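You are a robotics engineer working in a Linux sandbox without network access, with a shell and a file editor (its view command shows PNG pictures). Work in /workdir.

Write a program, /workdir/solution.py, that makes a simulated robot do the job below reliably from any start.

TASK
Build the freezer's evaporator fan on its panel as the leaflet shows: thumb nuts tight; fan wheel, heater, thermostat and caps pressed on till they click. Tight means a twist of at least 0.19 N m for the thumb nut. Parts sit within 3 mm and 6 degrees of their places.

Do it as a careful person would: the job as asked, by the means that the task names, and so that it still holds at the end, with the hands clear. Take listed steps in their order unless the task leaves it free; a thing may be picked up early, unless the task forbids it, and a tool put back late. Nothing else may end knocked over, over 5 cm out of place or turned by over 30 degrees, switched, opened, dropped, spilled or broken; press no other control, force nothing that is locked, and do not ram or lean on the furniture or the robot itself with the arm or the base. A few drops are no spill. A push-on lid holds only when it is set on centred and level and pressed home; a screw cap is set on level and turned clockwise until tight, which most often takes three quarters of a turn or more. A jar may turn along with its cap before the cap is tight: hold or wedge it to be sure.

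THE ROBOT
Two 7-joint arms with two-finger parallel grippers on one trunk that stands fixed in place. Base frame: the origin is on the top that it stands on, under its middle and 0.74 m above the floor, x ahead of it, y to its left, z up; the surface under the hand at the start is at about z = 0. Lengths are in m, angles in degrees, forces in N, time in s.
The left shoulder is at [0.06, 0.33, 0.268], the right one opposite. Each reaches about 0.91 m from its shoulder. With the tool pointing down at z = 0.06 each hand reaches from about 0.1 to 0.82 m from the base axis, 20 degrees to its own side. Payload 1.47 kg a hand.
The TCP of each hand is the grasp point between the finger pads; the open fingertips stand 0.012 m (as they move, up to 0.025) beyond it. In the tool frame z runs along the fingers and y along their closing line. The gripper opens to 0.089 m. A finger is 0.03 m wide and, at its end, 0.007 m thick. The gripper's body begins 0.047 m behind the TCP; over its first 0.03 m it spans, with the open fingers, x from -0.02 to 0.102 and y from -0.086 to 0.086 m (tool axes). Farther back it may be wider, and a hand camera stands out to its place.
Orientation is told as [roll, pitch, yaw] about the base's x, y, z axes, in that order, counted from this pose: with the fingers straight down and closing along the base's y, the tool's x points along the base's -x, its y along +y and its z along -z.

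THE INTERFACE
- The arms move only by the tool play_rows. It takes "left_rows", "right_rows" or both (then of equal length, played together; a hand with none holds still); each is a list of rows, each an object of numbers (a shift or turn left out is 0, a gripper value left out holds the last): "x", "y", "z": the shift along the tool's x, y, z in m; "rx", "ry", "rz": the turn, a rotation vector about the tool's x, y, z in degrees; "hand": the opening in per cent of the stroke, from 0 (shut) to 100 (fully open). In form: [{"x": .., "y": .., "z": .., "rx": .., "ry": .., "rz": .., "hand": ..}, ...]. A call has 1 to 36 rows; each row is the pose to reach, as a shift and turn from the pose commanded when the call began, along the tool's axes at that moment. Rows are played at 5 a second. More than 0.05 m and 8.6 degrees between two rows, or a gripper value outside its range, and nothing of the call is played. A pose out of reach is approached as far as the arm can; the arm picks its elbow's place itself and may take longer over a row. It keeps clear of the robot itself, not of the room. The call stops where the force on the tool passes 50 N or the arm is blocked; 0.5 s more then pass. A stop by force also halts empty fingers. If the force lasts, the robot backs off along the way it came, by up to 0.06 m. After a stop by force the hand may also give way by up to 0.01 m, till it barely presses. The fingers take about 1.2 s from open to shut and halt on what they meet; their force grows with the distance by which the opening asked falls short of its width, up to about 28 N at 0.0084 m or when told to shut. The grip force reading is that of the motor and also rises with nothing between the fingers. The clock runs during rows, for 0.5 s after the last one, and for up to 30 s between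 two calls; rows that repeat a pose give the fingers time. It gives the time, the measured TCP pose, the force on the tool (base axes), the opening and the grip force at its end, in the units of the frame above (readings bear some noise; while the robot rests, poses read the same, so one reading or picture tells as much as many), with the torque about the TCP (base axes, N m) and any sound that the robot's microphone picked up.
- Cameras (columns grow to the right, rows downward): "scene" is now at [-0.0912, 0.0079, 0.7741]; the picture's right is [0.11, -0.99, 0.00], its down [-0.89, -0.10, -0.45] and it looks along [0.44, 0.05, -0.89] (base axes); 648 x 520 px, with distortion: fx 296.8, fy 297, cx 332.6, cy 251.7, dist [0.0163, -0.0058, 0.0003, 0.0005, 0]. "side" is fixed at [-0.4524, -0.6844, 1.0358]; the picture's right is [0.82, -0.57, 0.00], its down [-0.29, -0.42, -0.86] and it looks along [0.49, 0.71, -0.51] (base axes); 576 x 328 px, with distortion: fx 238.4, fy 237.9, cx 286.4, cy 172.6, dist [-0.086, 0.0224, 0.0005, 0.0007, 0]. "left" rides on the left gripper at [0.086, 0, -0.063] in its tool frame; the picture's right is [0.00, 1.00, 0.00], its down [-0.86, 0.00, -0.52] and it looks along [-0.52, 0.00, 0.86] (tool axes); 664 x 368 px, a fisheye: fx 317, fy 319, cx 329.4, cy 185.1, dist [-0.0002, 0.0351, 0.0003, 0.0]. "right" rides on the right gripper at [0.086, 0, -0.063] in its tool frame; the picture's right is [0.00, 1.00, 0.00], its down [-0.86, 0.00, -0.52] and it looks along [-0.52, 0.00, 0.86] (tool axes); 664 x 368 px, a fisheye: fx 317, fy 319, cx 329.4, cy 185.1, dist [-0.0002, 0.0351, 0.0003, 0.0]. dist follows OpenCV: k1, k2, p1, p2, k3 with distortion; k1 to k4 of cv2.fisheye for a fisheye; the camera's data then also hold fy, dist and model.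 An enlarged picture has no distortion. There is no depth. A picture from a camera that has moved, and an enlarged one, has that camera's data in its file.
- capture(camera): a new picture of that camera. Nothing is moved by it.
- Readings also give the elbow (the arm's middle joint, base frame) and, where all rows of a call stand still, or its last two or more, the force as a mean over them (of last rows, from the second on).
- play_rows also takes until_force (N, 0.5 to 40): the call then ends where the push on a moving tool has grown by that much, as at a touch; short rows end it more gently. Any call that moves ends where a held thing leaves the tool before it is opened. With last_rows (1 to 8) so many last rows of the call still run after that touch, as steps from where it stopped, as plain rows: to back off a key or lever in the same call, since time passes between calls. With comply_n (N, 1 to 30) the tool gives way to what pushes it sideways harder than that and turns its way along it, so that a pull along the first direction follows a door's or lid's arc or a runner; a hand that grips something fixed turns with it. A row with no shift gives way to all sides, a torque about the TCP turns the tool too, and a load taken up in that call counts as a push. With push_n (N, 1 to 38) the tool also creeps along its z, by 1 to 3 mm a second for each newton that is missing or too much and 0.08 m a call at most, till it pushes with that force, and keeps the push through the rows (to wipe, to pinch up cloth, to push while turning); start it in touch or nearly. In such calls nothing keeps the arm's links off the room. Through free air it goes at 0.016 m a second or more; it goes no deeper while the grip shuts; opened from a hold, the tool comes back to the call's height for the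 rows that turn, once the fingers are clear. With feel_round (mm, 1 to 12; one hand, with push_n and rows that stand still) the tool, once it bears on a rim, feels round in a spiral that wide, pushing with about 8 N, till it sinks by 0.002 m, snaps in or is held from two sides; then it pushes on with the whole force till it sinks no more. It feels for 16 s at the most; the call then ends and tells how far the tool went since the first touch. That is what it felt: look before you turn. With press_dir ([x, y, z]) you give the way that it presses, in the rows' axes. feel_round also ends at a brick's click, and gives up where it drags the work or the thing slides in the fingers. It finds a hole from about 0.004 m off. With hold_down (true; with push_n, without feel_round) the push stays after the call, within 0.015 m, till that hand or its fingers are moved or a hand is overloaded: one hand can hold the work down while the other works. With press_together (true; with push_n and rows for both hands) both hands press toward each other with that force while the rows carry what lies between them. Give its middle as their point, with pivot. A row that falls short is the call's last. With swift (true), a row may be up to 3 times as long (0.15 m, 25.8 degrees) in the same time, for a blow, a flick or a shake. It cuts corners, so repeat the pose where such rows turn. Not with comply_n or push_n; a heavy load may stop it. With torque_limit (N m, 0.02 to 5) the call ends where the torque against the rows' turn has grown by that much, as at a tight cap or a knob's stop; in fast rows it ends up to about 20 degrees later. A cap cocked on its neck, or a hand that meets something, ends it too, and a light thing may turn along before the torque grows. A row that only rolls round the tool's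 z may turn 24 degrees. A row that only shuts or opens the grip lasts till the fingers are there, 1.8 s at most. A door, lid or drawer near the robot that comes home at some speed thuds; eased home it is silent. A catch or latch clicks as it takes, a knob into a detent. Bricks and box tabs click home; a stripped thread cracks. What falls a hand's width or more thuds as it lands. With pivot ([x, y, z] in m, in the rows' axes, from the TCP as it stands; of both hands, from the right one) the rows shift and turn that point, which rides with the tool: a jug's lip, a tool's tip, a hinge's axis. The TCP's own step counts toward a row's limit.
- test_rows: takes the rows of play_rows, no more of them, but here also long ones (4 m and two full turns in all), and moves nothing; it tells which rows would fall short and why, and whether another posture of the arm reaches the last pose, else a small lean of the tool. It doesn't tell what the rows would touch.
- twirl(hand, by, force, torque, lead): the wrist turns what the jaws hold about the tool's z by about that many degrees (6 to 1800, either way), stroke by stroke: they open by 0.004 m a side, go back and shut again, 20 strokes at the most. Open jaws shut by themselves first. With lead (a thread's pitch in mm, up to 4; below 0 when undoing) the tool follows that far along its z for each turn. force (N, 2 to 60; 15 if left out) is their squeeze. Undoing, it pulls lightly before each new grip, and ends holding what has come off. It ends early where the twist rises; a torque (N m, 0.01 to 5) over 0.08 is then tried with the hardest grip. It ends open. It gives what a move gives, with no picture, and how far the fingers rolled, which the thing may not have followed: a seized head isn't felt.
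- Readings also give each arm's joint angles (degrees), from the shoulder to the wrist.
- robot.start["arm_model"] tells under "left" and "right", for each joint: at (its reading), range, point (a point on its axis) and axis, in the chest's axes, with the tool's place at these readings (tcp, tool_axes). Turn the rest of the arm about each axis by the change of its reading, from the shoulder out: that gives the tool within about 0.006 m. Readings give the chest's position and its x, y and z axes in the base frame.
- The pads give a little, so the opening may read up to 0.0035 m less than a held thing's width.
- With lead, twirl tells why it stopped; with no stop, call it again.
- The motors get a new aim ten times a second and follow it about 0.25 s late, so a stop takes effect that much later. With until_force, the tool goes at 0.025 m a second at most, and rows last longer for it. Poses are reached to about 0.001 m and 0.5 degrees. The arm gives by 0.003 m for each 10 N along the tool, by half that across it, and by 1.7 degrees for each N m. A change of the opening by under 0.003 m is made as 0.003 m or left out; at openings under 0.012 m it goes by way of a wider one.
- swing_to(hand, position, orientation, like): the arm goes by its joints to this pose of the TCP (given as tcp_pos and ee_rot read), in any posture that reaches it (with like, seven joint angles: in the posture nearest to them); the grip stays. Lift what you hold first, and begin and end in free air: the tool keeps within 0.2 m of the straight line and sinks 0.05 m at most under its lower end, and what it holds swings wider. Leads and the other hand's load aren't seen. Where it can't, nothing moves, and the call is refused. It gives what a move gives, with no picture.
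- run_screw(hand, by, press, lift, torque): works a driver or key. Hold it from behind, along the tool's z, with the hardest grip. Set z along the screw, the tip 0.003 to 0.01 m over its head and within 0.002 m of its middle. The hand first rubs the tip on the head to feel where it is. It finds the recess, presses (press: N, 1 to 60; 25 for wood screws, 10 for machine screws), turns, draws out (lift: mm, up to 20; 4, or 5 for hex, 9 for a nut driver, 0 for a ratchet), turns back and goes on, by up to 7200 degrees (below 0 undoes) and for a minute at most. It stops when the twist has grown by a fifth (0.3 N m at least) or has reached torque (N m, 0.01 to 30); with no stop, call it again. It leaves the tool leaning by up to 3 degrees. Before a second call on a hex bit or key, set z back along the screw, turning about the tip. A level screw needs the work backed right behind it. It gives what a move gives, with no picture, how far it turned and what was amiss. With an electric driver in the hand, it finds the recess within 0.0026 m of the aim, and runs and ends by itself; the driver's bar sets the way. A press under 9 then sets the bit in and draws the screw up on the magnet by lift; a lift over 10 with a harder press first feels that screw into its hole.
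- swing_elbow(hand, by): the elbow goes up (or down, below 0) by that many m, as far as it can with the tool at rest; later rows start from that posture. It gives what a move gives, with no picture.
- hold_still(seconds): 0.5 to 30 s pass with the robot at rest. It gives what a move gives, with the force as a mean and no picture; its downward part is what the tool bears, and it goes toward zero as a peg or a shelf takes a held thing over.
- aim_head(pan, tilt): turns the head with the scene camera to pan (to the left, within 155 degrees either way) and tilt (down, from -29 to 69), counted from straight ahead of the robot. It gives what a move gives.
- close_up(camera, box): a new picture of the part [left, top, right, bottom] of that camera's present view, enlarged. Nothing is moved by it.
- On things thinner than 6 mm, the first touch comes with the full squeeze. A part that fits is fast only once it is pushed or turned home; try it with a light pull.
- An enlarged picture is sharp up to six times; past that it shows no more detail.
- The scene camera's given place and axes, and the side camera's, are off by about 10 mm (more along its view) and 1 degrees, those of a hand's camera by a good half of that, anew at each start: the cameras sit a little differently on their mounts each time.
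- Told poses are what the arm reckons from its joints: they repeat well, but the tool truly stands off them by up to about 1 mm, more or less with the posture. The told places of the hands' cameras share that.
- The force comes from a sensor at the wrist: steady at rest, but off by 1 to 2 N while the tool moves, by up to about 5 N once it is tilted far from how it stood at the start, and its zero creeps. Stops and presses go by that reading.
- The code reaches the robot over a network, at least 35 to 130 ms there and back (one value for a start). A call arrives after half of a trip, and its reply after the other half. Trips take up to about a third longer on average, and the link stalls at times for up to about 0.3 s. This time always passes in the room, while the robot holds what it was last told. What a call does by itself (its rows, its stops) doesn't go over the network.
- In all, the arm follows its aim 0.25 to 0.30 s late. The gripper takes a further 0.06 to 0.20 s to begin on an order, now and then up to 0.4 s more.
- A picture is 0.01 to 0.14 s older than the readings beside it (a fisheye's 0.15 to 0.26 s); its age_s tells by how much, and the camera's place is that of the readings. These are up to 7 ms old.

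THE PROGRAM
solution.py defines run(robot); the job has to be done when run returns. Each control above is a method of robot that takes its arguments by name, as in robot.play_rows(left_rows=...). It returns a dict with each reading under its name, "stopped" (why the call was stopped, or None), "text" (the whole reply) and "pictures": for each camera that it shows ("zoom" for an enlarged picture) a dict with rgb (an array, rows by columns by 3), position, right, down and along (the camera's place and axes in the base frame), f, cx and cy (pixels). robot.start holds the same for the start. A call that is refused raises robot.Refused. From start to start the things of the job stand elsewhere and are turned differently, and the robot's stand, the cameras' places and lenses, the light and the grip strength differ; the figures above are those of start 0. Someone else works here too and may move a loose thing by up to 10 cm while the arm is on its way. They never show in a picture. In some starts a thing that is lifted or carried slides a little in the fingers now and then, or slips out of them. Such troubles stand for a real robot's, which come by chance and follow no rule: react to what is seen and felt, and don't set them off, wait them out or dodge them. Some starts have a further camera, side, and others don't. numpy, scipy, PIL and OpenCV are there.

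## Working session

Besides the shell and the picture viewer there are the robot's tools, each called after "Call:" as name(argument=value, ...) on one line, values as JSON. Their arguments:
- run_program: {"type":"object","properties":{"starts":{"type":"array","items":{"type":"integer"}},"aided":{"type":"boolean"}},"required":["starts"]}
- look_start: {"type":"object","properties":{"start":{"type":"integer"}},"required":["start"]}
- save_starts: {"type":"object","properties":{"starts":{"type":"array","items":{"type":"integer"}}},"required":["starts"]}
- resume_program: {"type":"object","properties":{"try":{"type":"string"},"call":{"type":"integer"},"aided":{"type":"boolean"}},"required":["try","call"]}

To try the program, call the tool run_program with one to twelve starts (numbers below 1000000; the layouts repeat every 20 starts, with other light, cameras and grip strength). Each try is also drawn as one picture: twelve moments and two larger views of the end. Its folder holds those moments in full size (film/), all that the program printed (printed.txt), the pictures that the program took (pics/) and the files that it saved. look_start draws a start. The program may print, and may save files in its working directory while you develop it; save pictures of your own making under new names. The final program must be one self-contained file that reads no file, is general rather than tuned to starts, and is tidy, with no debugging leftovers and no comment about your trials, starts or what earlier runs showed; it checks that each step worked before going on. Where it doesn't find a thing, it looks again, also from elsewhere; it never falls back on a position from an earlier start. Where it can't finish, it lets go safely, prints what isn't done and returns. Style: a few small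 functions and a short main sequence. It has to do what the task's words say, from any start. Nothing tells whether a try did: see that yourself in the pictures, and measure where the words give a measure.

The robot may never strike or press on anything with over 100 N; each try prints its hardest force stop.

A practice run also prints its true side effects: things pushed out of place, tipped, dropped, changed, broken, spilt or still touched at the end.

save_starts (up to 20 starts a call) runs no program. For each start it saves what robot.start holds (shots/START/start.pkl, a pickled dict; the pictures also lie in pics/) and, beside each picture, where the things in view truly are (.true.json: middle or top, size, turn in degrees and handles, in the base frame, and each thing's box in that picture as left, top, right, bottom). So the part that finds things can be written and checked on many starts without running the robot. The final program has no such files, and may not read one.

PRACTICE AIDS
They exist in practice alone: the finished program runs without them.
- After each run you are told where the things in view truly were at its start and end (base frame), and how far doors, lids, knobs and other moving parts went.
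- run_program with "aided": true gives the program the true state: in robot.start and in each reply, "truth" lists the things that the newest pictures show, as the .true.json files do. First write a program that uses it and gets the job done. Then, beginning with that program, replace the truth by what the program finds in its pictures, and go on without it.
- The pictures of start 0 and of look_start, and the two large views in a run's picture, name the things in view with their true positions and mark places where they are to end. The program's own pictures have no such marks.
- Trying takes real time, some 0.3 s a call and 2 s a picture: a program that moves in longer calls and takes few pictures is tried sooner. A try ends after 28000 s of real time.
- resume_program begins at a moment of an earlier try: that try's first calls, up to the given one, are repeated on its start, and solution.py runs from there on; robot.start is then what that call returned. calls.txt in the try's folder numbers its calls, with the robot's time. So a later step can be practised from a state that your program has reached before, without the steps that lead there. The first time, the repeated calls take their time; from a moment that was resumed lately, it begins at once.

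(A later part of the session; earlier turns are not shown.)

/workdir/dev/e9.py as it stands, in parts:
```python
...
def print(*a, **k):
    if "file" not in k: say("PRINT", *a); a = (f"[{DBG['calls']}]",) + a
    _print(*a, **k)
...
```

Call:
run_program(starts=[108,109,110,111,112,113,114,115,116,117,118,119])

```text
start 108: the program ran to its end; ended at 1399 s after 737 calls; force stops 0; side effects: none; picture: runs/063_start108/film.png
truly, at the start (base frame, m): fan panel middle [0.368, 0.026, 0.073], turned -95.0 degrees; motor bush middle [0.388, 0.453, 0.011], turned -99.0 degrees; motor bush middle [0.379, 0.395, 0.011], turned -99.0 degrees; fan motor middle [0.4, 0.306, 0.053], turned -99.0 degrees; long spacer middle [0.447, 0.446, 0.032], turned -99.0 degrees; long spacer middle [0.439, 0.391, 0.032], turned -99.0 degrees; motor strap middle [0.261, 0.352, 0.009], turned -99.0 degrees; fan guard middle [0.426, -0.24, 0.012], turned -90.0 degrees; red grommet middle [0.286, -0.291, 0.01], turned -95.0 degrees; red grommet middle [0.283, -0.393, 0.01], turned -123.0 degrees; red grommet middle [0.248, -0.305, 0.01], turned -117.0 degrees; red grommet middle [0.271, -0.341, 0.01], turned -90.0 degrees; thumb nut middle [0.33, 0.458, 0.011], turned -99.0 degrees; thumb nut middle [0.274, 0.467, 0.011], turned -99.0 degrees; evaporator fan wheel middle [0.27, -0.214, 0.019], turned -90.0 degrees; push cap middle [0.32, 0.374, 0.014], turned -99.0 degrees
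truly, at the end (base frame, m): fan panel middle [0.368, 0.027, 0.073], turned -95.0 degrees; motor bush middle [0.374, 0.082, 0.061], turned -113.0 degrees; motor bush middle [0.374, 0.082, 0.019], turned -85.0 degrees; fan motor middle [0.388, 0.081, 0.063], turned -96.0 degrees; long spacer middle [0.369, 0.035, 0.04], turned -103.0 degrees; long spacer middle [0.377, 0.127, 0.04], turned -143.0 degrees; motor strap middle [0.374, 0.081, 0.073], turned 85.0 degrees; fan guard middle [0.374, 0.081, 0.136], turned -5.0 degrees; red grommet middle [0.431, 0.012, 0.122], turned -48.0 degrees; thumb nut middle [0.378, 0.127, 0.084], turned -155.0 degrees; thumb nut middle [0.369, 0.036, 0.084], turned -161.0 degrees; evaporator fan wheel middle [0.374, 0.082, 0.108], turned -96.0 degrees; push cap middle [0.304, 0.024, 0.142], turned 106.0 degrees; push cap middle [0.316, 0.151, 0.142], turned 147.0 degrees; push cap middle [0.431, 0.012, 0.142], turned -55.0 degrees; push cap middle [0.443, 0.139, 0.142], turned -83.0 degrees
The fan is built.

start 109: the program ran to its end; ended at 1897 s after 917 calls; force stops 0; side effects: none; picture: runs/063_start109/film.png
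truly, at the start (base frame, m): fan panel middle [0.222, 0.06, 0.073], turned 169.0 degrees; motor bush middle [0.31, 0.442, 0.011], turned -84.0 degrees; motor bush middle [0.316, 0.385, 0.011], turned -84.0 degrees; fan motor middle [0.359, 0.304, 0.053], turned -84.0 degrees; long spacer middle [0.37, 0.451, 0.032], turned -84.0 degrees; long spacer middle [0.375, 0.396, 0.032], turned -84.0 degrees; motor strap middle [0.213, 0.314, 0.009], turned -84.0 degrees; fan guard middle [0.376, -0.24, 0.012], turned -90.0 degrees; red grommet middle [0.19, -0.302, 0.01], turned -2.0 degrees; red grommet middle [0.278, -0.323, 0.01], turned -4.0 degrees; red grommet middle [0.238, -0.296, 0.01], turned -113.0 degrees; red grommet middle [0.35, -0.34, 0.01], turned 17.0 degrees; thumb nut middle [0.253, 0.433, 0.011], turned -84.0 degrees; thumb nut middle [0.197, 0.428, 0.011], turned -84.0 degrees; evaporator fan wheel middle [0.22, -0.214, 0.019], turned -90.0 degrees; push cap middle [0.265, 0.349, 0.014], turned -84.0 degrees
truly, at the end (base frame, m): fan panel middle [0.222, 0.06, 0.073], turned 169.0 degrees; motor bush middle [0.277, 0.05, 0.061], turned 156.0 degrees; motor bush middle [0.276, 0.05, 0.019], turned -115.0 degrees; fan motor middle [0.274, 0.037, 0.063], turned 169.0 degrees; long spacer middle [0.231, 0.058, 0.04], turned 158.0 degrees; long spacer middle [0.322, 0.04, 0.04], turned -55.0 degrees; motor strap middle [0.277, 0.049, 0.073], turned 169.0 degrees; fan guard middle [0.276, 0.049, 0.136], turned -102.0 degrees; red grommet middle [0.201, 0.0, 0.122], turned 146.0 degrees; red grommet middle [0.226, 0.125, 0.122], turned -102.0 degrees; red grommet middle [0.326, -0.026, 0.122], turned 46.0 degrees; red grommet middle [0.352, 0.1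, 0.122], turned 52.0 degrees; thumb nut middle [0.321, 0.04, 0.084], turned 130.0 degrees; thumb nut middle [0.231, 0.058, 0.084], turned 166.0 degrees; evaporator fan wheel middle [0.277, 0.05, 0.108], turned 79.0 degrees; push cap middle [0.326, -0.026, 0.142], turned 74.0 degrees
thumb nut: the part slipped out of the fingers
thumb nut: the arm can't get there
thumb nut: the arm can't get there
thumb nut: the part lies otherwise than it seemed
thumb nut: the part slipped out of the fingers
thumb nut: the part is not on its seat
The fan is built.

start 110: the program ran to its end; ended at 1396 s after 729 calls; force stops 0; side effects: none; picture: runs/063_start110/film.png
truly, at the start (base frame, m): fan panel middle [0.335, 0.023, 0.073], turned -86.0 degrees; motor bush middle [0.367, 0.425, 0.011], turned -83.0 degrees; motor bush middle [0.374, 0.368, 0.011], turned -83.0 degrees; fan motor middle [0.419, 0.288, 0.053], turned -83.0 degrees; long spacer middle [0.426, 0.435, 0.032], turned -83.0 degrees; long spacer middle [0.433, 0.38, 0.032], turned -83.0 degrees; motor strap middle [0.273, 0.295, 0.009], turned -83.0 degrees; fan guard middle [0.426, -0.24, 0.012], turned -90.0 degrees; red grommet middle [0.305, -0.384, 0.01], turned -23.0 degrees; red grommet middle [0.408, -0.342, 0.01], turned 29.0 degrees; red grommet middle [0.234, -0.321, 0.01], turned -93.0 degrees; red grommet middle [0.356, -0.341, 0.01], turned -142.0 degrees; thumb nut middle [0.31, 0.415, 0.011], turned -83.0 degrees; thumb nut middle [0.254, 0.408, 0.011], turned -83.0 degrees; evaporator fan wheel middle [0.27, -0.214, 0.019], turned -90.0 degrees; push cap middle [0.323, 0.331, 0.014], turned -83.0 degrees
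truly, at the end (base frame, m): fan panel middle [0.335, 0.023, 0.073], turned -86.0 degrees; motor bush middle [0.331, 0.078, 0.061], turned 124.0 degrees; motor bush middle [0.331, 0.078, 0.019], turned 43.0 degrees; fan motor middle [0.345, 0.08, 0.063], turned -86.0 degrees; long spacer middle [0.334, 0.032, 0.04], turned -79.0 degrees; long spacer middle [0.327, 0.123, 0.04], turned -69.0 degrees; motor strap middle [0.331, 0.078, 0.073], turned 94.0 degrees; fan guard middle [0.331, 0.078, 0.136], turned 5.0 degrees; red grommet middle [0.399, 0.018, 0.122], turned 61.0 degrees; red grommet middle [0.262, 0.137, 0.122], turned 162.0 degrees; red grommet middle [0.272, 0.009, 0.122], turned 50.0 degrees; red grommet middle [0.39, 0.147, 0.122], turned -144.0 degrees; thumb nut middle [0.327, 0.124, 0.084], turned -153.0 degrees; thumb nut middle [0.334, 0.032, 0.084], turned 1.0 degrees; evaporator fan wheel middle [0.331, 0.079, 0.108], turned -86.0 degrees; push cap middle [0.272, 0.009, 0.142], turned 152.0 degrees
The fan is built.

start 111: the program ran to its end; ended at 1366 s after 726 calls; force stops 0; side effects: none; picture: runs/063_start111/film.png
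truly, at the start (base frame, m): fan panel middle [0.24, 0.032, 0.073], turned -34.0 degrees; motor bush middle [0.318, 0.441, 0.011], turned -83.0 degrees; motor bush middle [0.325, 0.384, 0.011], turned -83.0 degrees; fan motor middle [0.369, 0.304, 0.053], turned -83.0 degrees; long spacer middle [0.377, 0.451, 0.032], turned -83.0 degrees; long spacer middle [0.384, 0.396, 0.032], turned -83.0 degrees; motor strap middle [0.223, 0.311, 0.009], turned -83.0 degrees; fan guard middle [0.426, -0.24, 0.012], turned -90.0 degrees; red grommet middle [0.311, -0.298, 0.01], turned -90.0 degrees; red grommet middle [0.422, -0.337, 0.01], turned 38.0 degrees; red grommet middle [0.259, -0.399, 0.01], turned -41.0 degrees; red grommet middle [0.251, -0.294, 0.01], turned 154.0 degrees; thumb nut middle [0.261, 0.432, 0.011], turned -83.0 degrees; thumb nut middle [0.205, 0.425, 0.011], turned -83.0 degrees; evaporator fan wheel middle [0.27, -0.214, 0.019], turned -90.0 degrees; push cap middle [0.274, 0.348, 0.014], turned -83.0 degrees
truly, at the end (base frame, m): fan panel middle [0.24, 0.032, 0.073], turned -34.0 degrees; motor bush middle [0.195, 0.062, 0.061], turned 173.0 degrees; motor bush middle [0.195, 0.063, 0.019], turned -136.0 degrees; fan motor middle [0.203, 0.074, 0.063], turned -34.0 degrees; long spacer middle [0.234, 0.037, 0.04], turned -177.0 degrees; long spacer middle [0.157, 0.088, 0.04], turned 163.0 degrees; motor strap middle [0.195, 0.062, 0.073], turned -34.0 degrees; fan guard middle [0.195, 0.063, 0.136], turned -34.0 degrees; red grommet middle [0.177, 0.151, 0.122], turned -42.0 degrees; red grommet middle [0.106, 0.045, 0.122], turned -167.0 degrees; red grommet middle [0.284, 0.081, 0.122], turned 76.0 degrees; red grommet middle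 [0.212, -0.026, 0.122], turned -60.0 degrees; thumb nut middle [0.157, 0.088, 0.084], turned -65.0 degrees; thumb nut middle [0.233, 0.037, 0.084], turned 39.0 degrees; evaporator fan wheel middle [0.195, 0.063, 0.108], turned -34.0 degrees; push cap middle [0.212, -0.026, 0.142], turned 53.0 degrees
The fan is built.

start 112: the program ran to its end; ended at 1368 s after 726 calls; force stops 0; side effects: none; picture: runs/063_start112/film.png
truly, at the start (base frame, m): fan panel middle [0.295, 0.033, 0.073], turned -87.0 degrees; motor bush middle [0.367, 0.449, 0.011], turned -88.0 degrees; motor bush middle [0.369, 0.391, 0.011], turned -88.0 degrees; fan motor middle [0.405, 0.307, 0.053], turned -88.0 degrees; long spacer middle [0.427, 0.453, 0.032], turned -88.0 degrees; long spacer middle [0.428, 0.398, 0.032], turned -88.0 degrees; motor strap middle [0.26, 0.328, 0.009], turned -88.0 degrees; fan guard middle [0.426, -0.24, 0.012], turned -90.0 degrees; red grommet middle [0.298, -0.38, 0.01], turned -107.0 degrees; red grommet middle [0.346, -0.336, 0.01], turned 57.0 degrees; red grommet middle [0.248, -0.289, 0.01], turned -69.0 degrees; red grommet middle [0.252, -0.345, 0.01], turned -35.0 degrees; thumb nut middle [0.309, 0.445, 0.011], turned -88.0 degrees; thumb nut middle [0.253, 0.443, 0.011], turned -88.0 degrees; evaporator fan wheel middle [0.27, -0.214, 0.019], turned -90.0 degrees; push cap middle [0.314, 0.36, 0.014], turned -88.0 degrees
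truly, at the end (base frame, m): fan panel middle [0.295, 0.033, 0.073], turned -87.0 degrees; motor bush middle [0.293, 0.088, 0.061], turned -107.0 degrees; motor bush middle [0.293, 0.088, 0.019], turned -16.0 degrees; fan motor middle [0.307, 0.089, 0.063], turned -89.0 degrees; long spacer middle [0.295, 0.042, 0.04], turned -87.0 degrees; long spacer middle [0.29, 0.133, 0.04], turned -96.0 degrees; motor strap middle [0.293, 0.088, 0.073], turned 92.0 degrees; fan guard middle [0.293, 0.088, 0.136], turned 3.0 degrees; red grommet middle [0.36, 0.028, 0.122], turned -36.0 degrees; red grommet middle [0.231, 0.021, 0.122], turned 125.0 degrees; red grommet middle [0.353, 0.155, 0.122], turned 155.0 degrees; red grommet middle [0.226, 0.149, 0.122], turned -135.0 degrees; thumb nut middle [0.29, 0.134, 0.084], turned -161.0 degrees; thumb nut middle [0.295, 0.042, 0.084], turned -14.0 degrees; evaporator fan wheel middle [0.293, 0.088, 0.108], turned -88.0 degrees; push cap middle [0.231, 0.021, 0.142], turned 155.0 degrees
The fan is built.

start 113: the program ran to its end; ended at 1404 s after 753 calls; force stops 0; side effects: none; picture: runs/063_start113/film.png
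truly, at the start (base frame, m): fan panel middle [0.346, 0.053, 0.073], turned 178.0 degrees; motor bush middle [0.332, 0.443, 0.011], turned -82.0 degrees; motor bush middle [0.339, 0.385, 0.011], turned -82.0 degrees; fan motor middle [0.384, 0.305, 0.053], turned -82.0 degrees; long spacer middle [0.391, 0.453, 0.032], turned -82.0 degrees; long spacer middle [0.398, 0.398, 0.032], turned -82.0 degrees; motor strap middle [0.238, 0.311, 0.009], turned -82.0 degrees; fan guard middle [0.426, -0.24, 0.012], turned -90.0 degrees; red grommet middle [0.311, -0.298, 0.01], turned -90.0 degrees; red grommet middle [0.269, -0.128, 0.006], turned -89.0 degrees; red grommet middle [0.271, -0.298, 0.01], turned -90.0 degrees; red grommet middle [0.271, -0.341, 0.01], turned -90.0 degrees; thumb nut middle [0.275, 0.432, 0.011], turned -82.0 degrees; thumb nut middle [0.219, 0.425, 0.011], turned -82.0 degrees; evaporator fan wheel middle [0.257, -0.214, 0.019], turned -94.0 degrees; push cap middle [0.289, 0.348, 0.014], turned -82.0 degrees
truly, at the end (base frame, m): fan panel middle [0.346, 0.053, 0.073], turned 178.0 degrees; motor bush middle [0.402, 0.052, 0.061], turned 168.0 degrees; motor bush middle [0.401, 0.052, 0.019], turned -125.0 degrees; fan motor middle [0.401, 0.038, 0.063], turned 179.0 degrees; long spacer middle [0.355, 0.052, 0.04], turned -174.0 degrees; long spacer middle [0.447, 0.049, 0.04], turned -144.0 degrees; motor strap middle [0.401, 0.051, 0.073], turned 178.0 degrees; fan guard middle [0.401, 0.051, 0.136], turned -92.0 degrees; red grommet middle [0.339, 0.118, 0.122], turned -49.0 degrees; red grommet middle [0.334, -0.01, 0.122], turned 151.0 degrees; red grommet middle [0.463, -0.014, 0.122], turned 19.0 degrees; red grommet middle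 [0.468, 0.113, 0.122], turned 57.0 degrees; thumb nut middle [0.447, 0.05, 0.084], turned 120.0 degrees; thumb nut middle [0.355, 0.053, 0.084], turned -79.0 degrees; evaporator fan wheel middle [0.402, 0.052, 0.108], turned -91.0 degrees; push cap middle [0.339, 0.117, 0.142], turned 75.0 degrees
grommet: the part is not where it was
The fan is built.

start 114: the program ran to its end; ended at 1439 s after 763 calls; force stops 0; side effects: none; picture: runs/063_start114/film.png
truly, at the start (base frame, m): fan panel middle [0.25, 0.065, 0.073], turned 178.0 degrees; motor bush middle [0.359, 0.415, 0.011], turned -89.0 degrees; motor bush middle [0.36, 0.357, 0.011], turned -89.0 degrees; fan motor middle [0.397, 0.273, 0.053], turned -88.0 degrees; long spacer middle [0.419, 0.419, 0.032], turned -89.0 degrees; long spacer middle [0.42, 0.364, 0.032], turned -89.0 degrees; motor strap middle [0.252, 0.294, 0.009], turned -89.0 degrees; fan guard middle [0.426, -0.24, 0.012], turned -90.0 degrees; red grommet middle [0.251, -0.307, 0.01], turned -66.0 degrees; red grommet middle [0.36, -0.119, 0.006], turned -148.0 degrees; red grommet middle [0.238, -0.347, 0.01], turned 108.0 degrees; red grommet middle [0.408, -0.139, 0.006], turned 63.0 degrees; thumb nut middle [0.301, 0.411, 0.011], turned -89.0 degrees; thumb nut middle [0.245, 0.409, 0.011], turned -89.0 degrees; evaporator fan wheel middle [0.27, -0.214, 0.019], turned -90.0 degrees; push cap middle [0.306, 0.326, 0.014], turned -89.0 degrees
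truly, at the end (base frame, m): fan panel middle [0.25, 0.065, 0.073], turned 179.0 degrees; motor bush middle [0.306, 0.065, 0.061], turned 160.0 degrees; motor bush middle [0.306, 0.065, 0.019], turned -111.0 degrees; fan motor middle [0.305, 0.051, 0.063], turned 179.0 degrees; long spacer middle [0.259, 0.065, 0.04], turned 179.0 degrees; long spacer middle [0.351, 0.063, 0.04], turned -130.0 degrees; motor strap middle [0.306, 0.064, 0.073], turned 179.0 degrees; fan guard middle [0.305, 0.064, 0.136], turned -91.0 degrees; red grommet middle [0.371, 0.127, 0.122], turned 62.0 degrees; red grommet middle [0.24, 0.001, 0.122], turned -108.0 degrees; red grommet middle [0.368, -0.001, 0.122], turned 92.0 degrees; red grommet middle [0.243, 0.13, 0.122], turned 95.0 degrees; thumb nut middle [0.351, 0.063, 0.084], turned 155.0 degrees; thumb nut middle [0.259, 0.065, 0.084], turned -45.0 degrees; evaporator fan wheel middle [0.306, 0.065, 0.108], turned -91.0 degrees; push cap middle [0.367, -0.001, 0.142], turned -120.0 degrees
thumb nut: the part is not where it was
The fan is built.

start 115: the program ran to its end; ended at 1506 s after 768 calls; force stops 0; side effects: none; picture: runs/063_start115/film.png
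truly, at the start (base frame, m): fan panel middle [0.286, -0.011, 0.073], turned 169.0 degrees; motor bush middle [0.367, 0.448, 0.011], turned -99.0 degrees; motor bush middle [0.359, 0.39, 0.011], turned -99.0 degrees; fan motor middle [0.38, 0.301, 0.053], turned -99.0 degrees; long spacer middle [0.427, 0.441, 0.032], turned -99.0 degrees; long spacer middle [0.419, 0.386, 0.032], turned -99.0 degrees; motor strap middle [0.241, 0.347, 0.009], turned -99.0 degrees; fan guard middle [0.426, -0.24, 0.012], turned -90.0 degrees; red grommet middle [0.314, -0.378, 0.01], turned -92.0 degrees; red grommet middle [0.412, -0.35, 0.01], turned 9.0 degrees; red grommet middle [0.271, -0.298, 0.01], turned -90.0 degrees; red grommet middle [0.271, -0.341, 0.01], turned -90.0 degrees; thumb nut middle [0.31, 0.453, 0.011], turned -99.0 degrees; thumb nut middle [0.254, 0.462, 0.011], turned -99.0 degrees; evaporator fan wheel middle [0.27, -0.214, 0.019], turned -90.0 degrees; push cap middle [0.3, 0.369, 0.014], turned -99.0 degrees
truly, at the end (base frame, m): fan panel middle [0.287, -0.01, 0.073], turned 169.0 degrees; motor bush middle [0.342, -0.02, 0.061], turned 151.0 degrees; motor bush middle [0.341, -0.02, 0.019], turned -180.0 degrees; fan motor middle [0.339, -0.034, 0.063], turned 169.0 degrees; long spacer middle [0.296, -0.012, 0.04], turned 161.0 degrees; long spacer middle [0.386, -0.029, 0.04], turned -150.0 degrees; motor strap middle [0.341, -0.021, 0.073], turned 169.0 degrees; fan guard middle [0.341, -0.021, 0.136], turned -101.0 degrees; red grommet middle [0.266, -0.072, 0.122], turned 137.0 degrees; red grommet middle [0.416, 0.031, 0.122], turned 38.0 degrees; thumb nut middle [0.386, -0.029, 0.084], turned 107.0 degrees; thumb nut middle [0.295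, -0.012, 0.084], turned 72.0 degrees; evaporator fan wheel middle [0.342, -0.02, 0.108], turned -102.0 degrees; push cap middle [0.392, -0.095, 0.142], turned -119.0 degrees; push cap middle [0.415, 0.031, 0.142], turned -111.0 degrees; push cap middle [0.266, -0.072, 0.142], turned 41.0 degrees
thumb nut: the part slipped out of the fingers
heater: the fingers did not get to the part
heater: the fingers did not get to the part
The fan is built.

start 116: the program ran to its end; ended at 1441 s after 745 calls; force stops 0; side effects: none; picture: runs/063_start116/film.png
truly, at the start (base frame, m): fan panel middle [0.314, 0.035, 0.073], turned -177.0 degrees; motor bush middle [0.334, 0.409, 0.011], turned -77.0 degrees; motor bush middle [0.346, 0.352, 0.011], turned -77.0 degrees; fan motor middle [0.398, 0.277, 0.053], turned -77.0 degrees; long spacer middle [0.392, 0.424, 0.032], turned -77.0 degrees; long spacer middle [0.404, 0.37, 0.032], turned -77.0 degrees; motor strap middle [0.252, 0.27, 0.009], turned -77.0 degrees; fan guard middle [0.426, -0.24, 0.012], turned -90.0 degrees; red grommet middle [0.415, -0.335, 0.01], turned 175.0 degrees; red grommet middle [0.357, -0.346, 0.01], turned 57.0 degrees; red grommet middle [0.299, -0.375, 0.01], turned 116.0 degrees; red grommet middle [0.25, -0.349, 0.01], turned 30.0 degrees; thumb nut middle [0.278, 0.393, 0.011], turned -77.0 degrees; thumb nut middle [0.223, 0.381, 0.011], turned -77.0 degrees; evaporator fan wheel middle [0.27, -0.214, 0.019], turned -90.0 degrees; push cap middle [0.299, 0.311, 0.014], turned -77.0 degrees
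truly, at the end (base frame, m): fan panel middle [0.314, 0.035, 0.073], turned -176.0 degrees; motor bush middle [0.37, 0.039, 0.061], turned 156.0 degrees; motor bush middle [0.369, 0.039, 0.019], turned -64.0 degrees; fan motor middle [0.37, 0.025, 0.063], turned -176.0 degrees; long spacer middle [0.323, 0.036, 0.04], turned 169.0 degrees; long spacer middle [0.415, 0.041, 0.04], turned -134.0 degrees; motor strap middle [0.369, 0.038, 0.073], turned -177.0 degrees; fan guard middle [0.369, 0.039, 0.136], turned -87.0 degrees; red grommet middle [0.429, 0.107, 0.122], turned 157.0 degrees; red grommet middle [0.309, -0.029, 0.122], turned -47.0 degrees; red grommet middle [0.436, -0.021, 0.122], turned 175.0 degrees; thumb nut middle [0.415, 0.041, 0.084], turned 153.0 degrees; thumb nut middle [0.323, 0.036, 0.084], turned 18.0 degrees; evaporator fan wheel middle [0.369, 0.039, 0.108], turned -86.0 degrees; push cap middle [0.429, 0.106, 0.142], turned 17.0 degrees; push cap middle [0.309, -0.029, 0.142], turned 164.0 degrees
cap: things no longer lie as they did
The fan is built.

start 117: the program ran to its end; ended at 1397 s after 754 calls; force stops 0; side effects: none; picture: runs/063_start117/film.png
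truly, at the start (base frame, m): fan panel middle [0.27, 0.07, 0.073], turned -152.0 degrees; motor bush middle [0.341, 0.488, 0.011], turned -89.0 degrees; motor bush middle [0.342, 0.43, 0.011], turned -89.0 degrees; fan motor middle [0.377, 0.346, 0.053], turned -89.0 degrees; long spacer middle [0.401, 0.491, 0.032], turned -89.0 degrees; long spacer middle [0.402, 0.436, 0.032], turned -89.0 degrees; motor strap middle [0.233, 0.368, 0.009], turned -89.0 degrees; fan guard middle [0.426, -0.19, 0.012], turned -90.0 degrees; red grommet middle [0.365, -0.301, 0.01], turned -1.0 degrees; red grommet middle [0.33, -0.246, 0.01], turned -76.0 degrees; red grommet middle [0.271, -0.248, 0.01], turned -90.0 degrees; red grommet middle [0.281, -0.278, 0.01], turned 87.0 degrees; thumb nut middle [0.283, 0.484, 0.011], turned -89.0 degrees; thumb nut middle [0.227, 0.483, 0.011], turned -89.0 degrees; evaporator fan wheel middle [0.27, -0.164, 0.019], turned -90.0 degrees; push cap middle [0.288, 0.399, 0.014], turned -89.0 degrees
truly, at the end (base frame, m): fan panel middle [0.27, 0.07, 0.073], turned -152.0 degrees; motor bush middle [0.319, 0.096, 0.061], turned -172.0 degrees; motor bush middle [0.319, 0.095, 0.019], turned -131.0 degrees; fan motor middle [0.325, 0.083, 0.063], turned -153.0 degrees; long spacer middle [0.278, 0.074, 0.04], turned -171.0 degrees; long spacer middle [0.359, 0.116, 0.04], turned -102.0 degrees; motor strap middle [0.319, 0.095, 0.073], turned -153.0 degrees; fan guard middle [0.319, 0.096, 0.136], turned -62.0 degrees; red grommet middle [0.292, 0.009, 0.122], turned 18.0 degrees; thumb nut middle [0.359, 0.116, 0.084], turned 134.0 degrees; thumb nut middle [0.278, 0.074, 0.084], turned -75.0 degrees; evaporator fan wheel middle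 [0.319, 0.095, 0.108], turned -153.0 degrees; push cap middle [0.405, 0.068, 0.142], turned -91.0 degrees; push cap middle [0.345, 0.181, 0.142], turned -141.0 degrees; push cap middle [0.292, 0.009, 0.142], turned 79.0 degrees; push cap middle [0.232, 0.122, 0.142], turned -112.0 degrees
The fan is built.

start 118: the program ran to its end; ended at 1514 s after 783 calls; force stops 0; side effects: none; picture: runs/063_start118/film.png
truly, at the start (base frame, m): fan panel middle [0.238, 0.031, 0.073], turned 152.0 degrees; motor bush middle [0.351, 0.425, 0.011], turned -96.0 degrees; motor bush middle [0.345, 0.367, 0.011], turned -96.0 degrees; fan motor middle [0.371, 0.279, 0.053], turned -96.0 degrees; long spacer middle [0.411, 0.421, 0.032], turned -96.0 degrees; long spacer middle [0.406, 0.366, 0.032], turned -96.0 degrees; motor strap middle [0.23, 0.318, 0.009], turned -96.0 degrees; fan guard middle [0.426, -0.24, 0.012], turned -90.0 degrees; red grommet middle [0.306, -0.313, 0.01], turned -134.0 degrees; red grommet middle [0.234, -0.318, 0.01], turned -23.0 degrees; red grommet middle [0.271, -0.298, 0.01], turned -90.0 degrees; red grommet middle [0.335, -0.35, 0.01], turned -128.0 degrees; thumb nut middle [0.293, 0.427, 0.011], turned -96.0 degrees; thumb nut middle [0.237, 0.433, 0.011], turned -96.0 degrees; evaporator fan wheel middle [0.27, -0.214, 0.019], turned -90.0 degrees; push cap middle [0.288, 0.343, 0.014], turned -96.0 degrees
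truly, at the end (base frame, m): fan panel middle [0.238, 0.031, 0.073], turned 152.0 degrees; motor bush middle [0.287, 0.005, 0.061], turned 126.0 degrees; motor bush middle [0.287, 0.005, 0.019], turned -144.0 degrees; fan motor middle [0.28, -0.007, 0.063], turned 152.0 degrees; long spacer middle [0.246, 0.026, 0.04], turned 146.0 degrees; long spacer middle [0.327, -0.017, 0.04], turned -84.0 degrees; motor strap middle [0.287, 0.005, 0.073], turned 152.0 degrees; fan guard middle [0.287, 0.005, 0.136], turned -118.0 degrees; red grommet middle [0.2, -0.021, 0.122], turned 119.0 degrees; red grommet middle [0.313, -0.081, 0.122], turned 12.0 degrees; thumb nut middle [0.246, 0.026, 0.084], turned 132.0 degrees; thumb nut middle [0.327, -0.017, 0.084], turned 37.0 degrees; evaporator fan wheel middle [0.287, 0.006, 0.108], turned -118.0 degrees; push cap middle [0.2, -0.022, 0.142], turned -96.0 degrees; push cap middle [0.373, 0.031, 0.142], turned 175.0 degrees; push cap middle [0.26, 0.091, 0.142], turned 96.0 degrees
cap: the part is not where it was
The fan is built.

start 119: the program ran to its end; ended at 1528 s after 785 calls; force stops 0; side effects: none; picture: runs/063_start119/film.png
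truly, at the start (base frame, m): fan panel middle [0.276, 0.163, 0.073], turned 169.0 degrees; motor bush middle [0.332, 0.557, 0.011], turned -85.0 degrees; motor bush middle [0.337, 0.499, 0.011], turned -85.0 degrees; fan motor middle [0.379, 0.418, 0.053], turned -85.0 degrees; long spacer middle [0.392, 0.564, 0.032], turned -85.0 degrees; long spacer middle [0.397, 0.51, 0.032], turned -85.0 degrees; motor strap middle [0.233, 0.43, 0.009], turned -85.0 degrees; fan guard middle [0.426, -0.14, 0.012], turned -90.0 degrees; red grommet middle [0.314, -0.232, 0.01], turned -27.0 degrees; red grommet middle [0.307, -0.272, 0.01], turned -16.0 degrees; red grommet middle [0.241, -0.197, 0.01], turned -5.0 degrees; red grommet middle [0.372, -0.029, 0.006], turned 93.0 degrees; thumb nut middle [0.275, 0.549, 0.011], turned -85.0 degrees; thumb nut middle [0.219, 0.545, 0.011], turned -85.0 degrees; evaporator fan wheel middle [0.27, -0.114, 0.019], turned -90.0 degrees; push cap middle [0.285, 0.465, 0.014], turned -85.0 degrees
truly, at the end (base frame, m): fan panel middle [0.276, 0.163, 0.073], turned 169.0 degrees; motor bush middle [0.331, 0.152, 0.061], turned 154.0 degrees; motor bush middle [0.33, 0.152, 0.019], turned -136.0 degrees; fan motor middle [0.328, 0.138, 0.063], turned 169.0 degrees; long spacer middle [0.375, 0.143, 0.04], turned -85.0 degrees; long spacer middle [0.285, 0.162, 0.04], turned -176.0 degrees; motor strap middle [0.331, 0.152, 0.073], turned 169.0 degrees; fan guard middle [0.33, 0.152, 0.136], turned -101.0 degrees; red grommet middle [0.38, 0.078, 0.122], turned -107.0 degrees; red grommet middle [0.28, 0.228, 0.122], turned 44.0 degrees; red grommet middle [0.255, 0.102, 0.122], turned -38.0 degrees; thumb nut middle [0.375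, 0.143, 0.084], turned -159.0 degrees; thumb nut middle [0.285, 0.161, 0.084], turned 104.0 degrees; evaporator fan wheel middle [0.331, 0.152, 0.108], turned -11.0 degrees; push cap middle [0.28, 0.227, 0.142], turned -165.0 degrees; push cap middle [0.405, 0.203, 0.142], turned -124.0 degrees
spacer: things no longer lie as they did
spacer: the part lies otherwise than it seemed
thermostat: things no longer lie as they did
The fan is built.
```

```bash
cd /workdir && cmp solution.py dev/final_v15.py && echo same && wc -l solution.py && ls runs | grep '^063' && ls runs/063_start108 runs/063_start108/film && ls runs/063_start108/pics | tail -12 && cat dev/mont.py
```

```text
same
1642 solution.py
063_start108
063_start109
063_start110
063_start111
063_start112
063_start113
063_start114
063_start115
063_start116
063_start117
063_start118
063_start119
runs/063_start108:
calls.txt
film
film.png
pics
printed.txt
solution.py

runs/063_start108/film:
00_0s.png
01_34s.png
02_105s.png
03_136s.png
04_196s.png
05_243s.png
06_341s.png
07_490s.png
08_781s.png
09_965s.png
10_1265s.png
11_1399s.png
772_zoom.json
772_zoom.png
773_zoom.json
773_zoom.png
775_zoom.json
775_zoom.png
776_zoom.json
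776_zoom.png
784_zoom.json
784_zoom.png
785_zoom.json
785_zoom.png
import sys,cv2,numpy as np
out,cols,*fs=sys.argv[1:]; cols=int(cols)
ims=[cv2.imread(f) for f in fs]
H=max(i.shape[0] for i in ims); W=max(i.shape[1] for i in ims)
ims=[cv2.copyMakeBorder(i,0,H-i.shape[0],0,W-i.shape[1],0) for i in ims]
while len(ims)%cols: ims.append(np.zeros_like(ims[0]))
cv2.imwrite(out,np.vstack([np.hstack(ims[r:r+cols]) for r in range(0,len(ims),cols)]))
```

```bash
cd /workdir && for k in 108 109 110 111 112 113 114 115 116 117 118 119; do echo "== $k"; cat runs/063_start$k/printed.txt | tail -30; done
```

```text
== 108
The fan is built.
== 109
thumb nut: the part slipped out of the fingers
thumb nut: the arm can't get there
thumb nut: the arm can't get there
thumb nut: the part lies otherwise than it seemed
thumb nut: the part slipped out of the fingers
thumb nut: the part is not on its seat
The fan is built.
== 110
The fan is built.
== 111
The fan is built.
== 112
The fan is built.
== 113
grommet: the part is not where it was
The fan is built.
== 114
thumb nut: the part is not where it was
The fan is built.
== 115
thumb nut: the part slipped out of the fingers
heater: the fingers did not get to the part
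heater: the fingers did not get to the part
The fan is built.
== 116
cap: things no longer lie as they did
The fan is built.
== 117
The fan is built.
== 118
cap: the part is not where it was
The fan is built.
== 119
spacer: things no longer lie as they did
spacer: the part lies otherwise than it seemed
thermostat: things no longer lie as they did
The fan is built.
```

```bash
cd /workdir && mkdir -p viz && python3 - <<'E'
import glob,cv2,numpy as np
for name,off in (('a',-2),('b',-1)):
    ims=[]
    for k in range(108,120):
        fs=sorted(glob.glob(f'runs/063_start{k}/pics/*_zoom.png'),key=lambda f:int(f.split('/')[-1].split('_')[0]))
        im=cv2.imread(fs[off]); print(k,fs[off],im.shape)
        s=520/im.shape[1]; im=cv2.resize(im,None,fx=s,fy=s,interpolation=cv2.INTER_AREA)
        cv2.putText(im,str(k),(5,22),0,0.7,(0,255,255),2)
        ims.append(im)
    H=max(i.shape[0] for i in ims)
    ims=[cv2.copyMakeBorder(i,0,H-i.shape[0],0,520-i.shape[1],0) for i in ims]
    cv2.imwrite(f'viz/final_{name}.png',np.vstack([np.hstack(ims[r:r+4]) for r in range(0,12,4)]))
E
```

```text
108 runs/063_start108/pics/784_zoom.png (664, 664, 3)
109 runs/063_start109/pics/971_zoom.png (664, 664, 3)
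110 runs/063_start110/pics/777_zoom.png (664, 664, 3)
111 runs/063_start111/pics/774_zoom.png (664, 664, 3)
112 runs/063_start112/pics/773_zoom.png (664, 664, 3)
113 runs/063_start113/pics/802_zoom.png (664, 664, 3)
114 runs/063_start114/pics/811_zoom.png (664, 664, 3)
115 runs/063_start115/pics/819_zoom.png (664, 664, 3)
116 runs/063_start116/pics/794_zoom.png (664, 664, 3)
117 runs/063_start117/pics/801_zoom.png (664, 664, 3)
118 runs/063_start118/pics/833_zoom.png (664, 664, 3)
119 runs/063_start119/pics/831_zoom.png (664, 664, 3)
108 runs/063_start108/pics/785_zoom.png (664, 664, 3)
109 runs/063_start109/pics/972_zoom.png (664, 664, 3)
110 runs/063_start110/pics/778_zoom.png (664, 664, 3)
111 runs/063_start111/pics/775_zoom.png (664, 664, 3)
112 runs/063_start112/pics/774_zoom.png (664, 664, 3)
113 runs/063_start113/pics/803_zoom.png (664, 664, 3)
114 runs/063_start114/pics/812_zoom.png (664, 664, 3)
115 runs/063_start115/pics/820_zoom.png (664, 664, 3)
116 runs/063_start116/pics/795_zoom.png (664, 664, 3)
117 runs/063_start117/pics/802_zoom.png (664, 664, 3)
118 runs/063_start118/pics/834_zoom.png (664, 664, 3)
119 runs/063_start119/pics/832_zoom.png (664, 664, 3)
```

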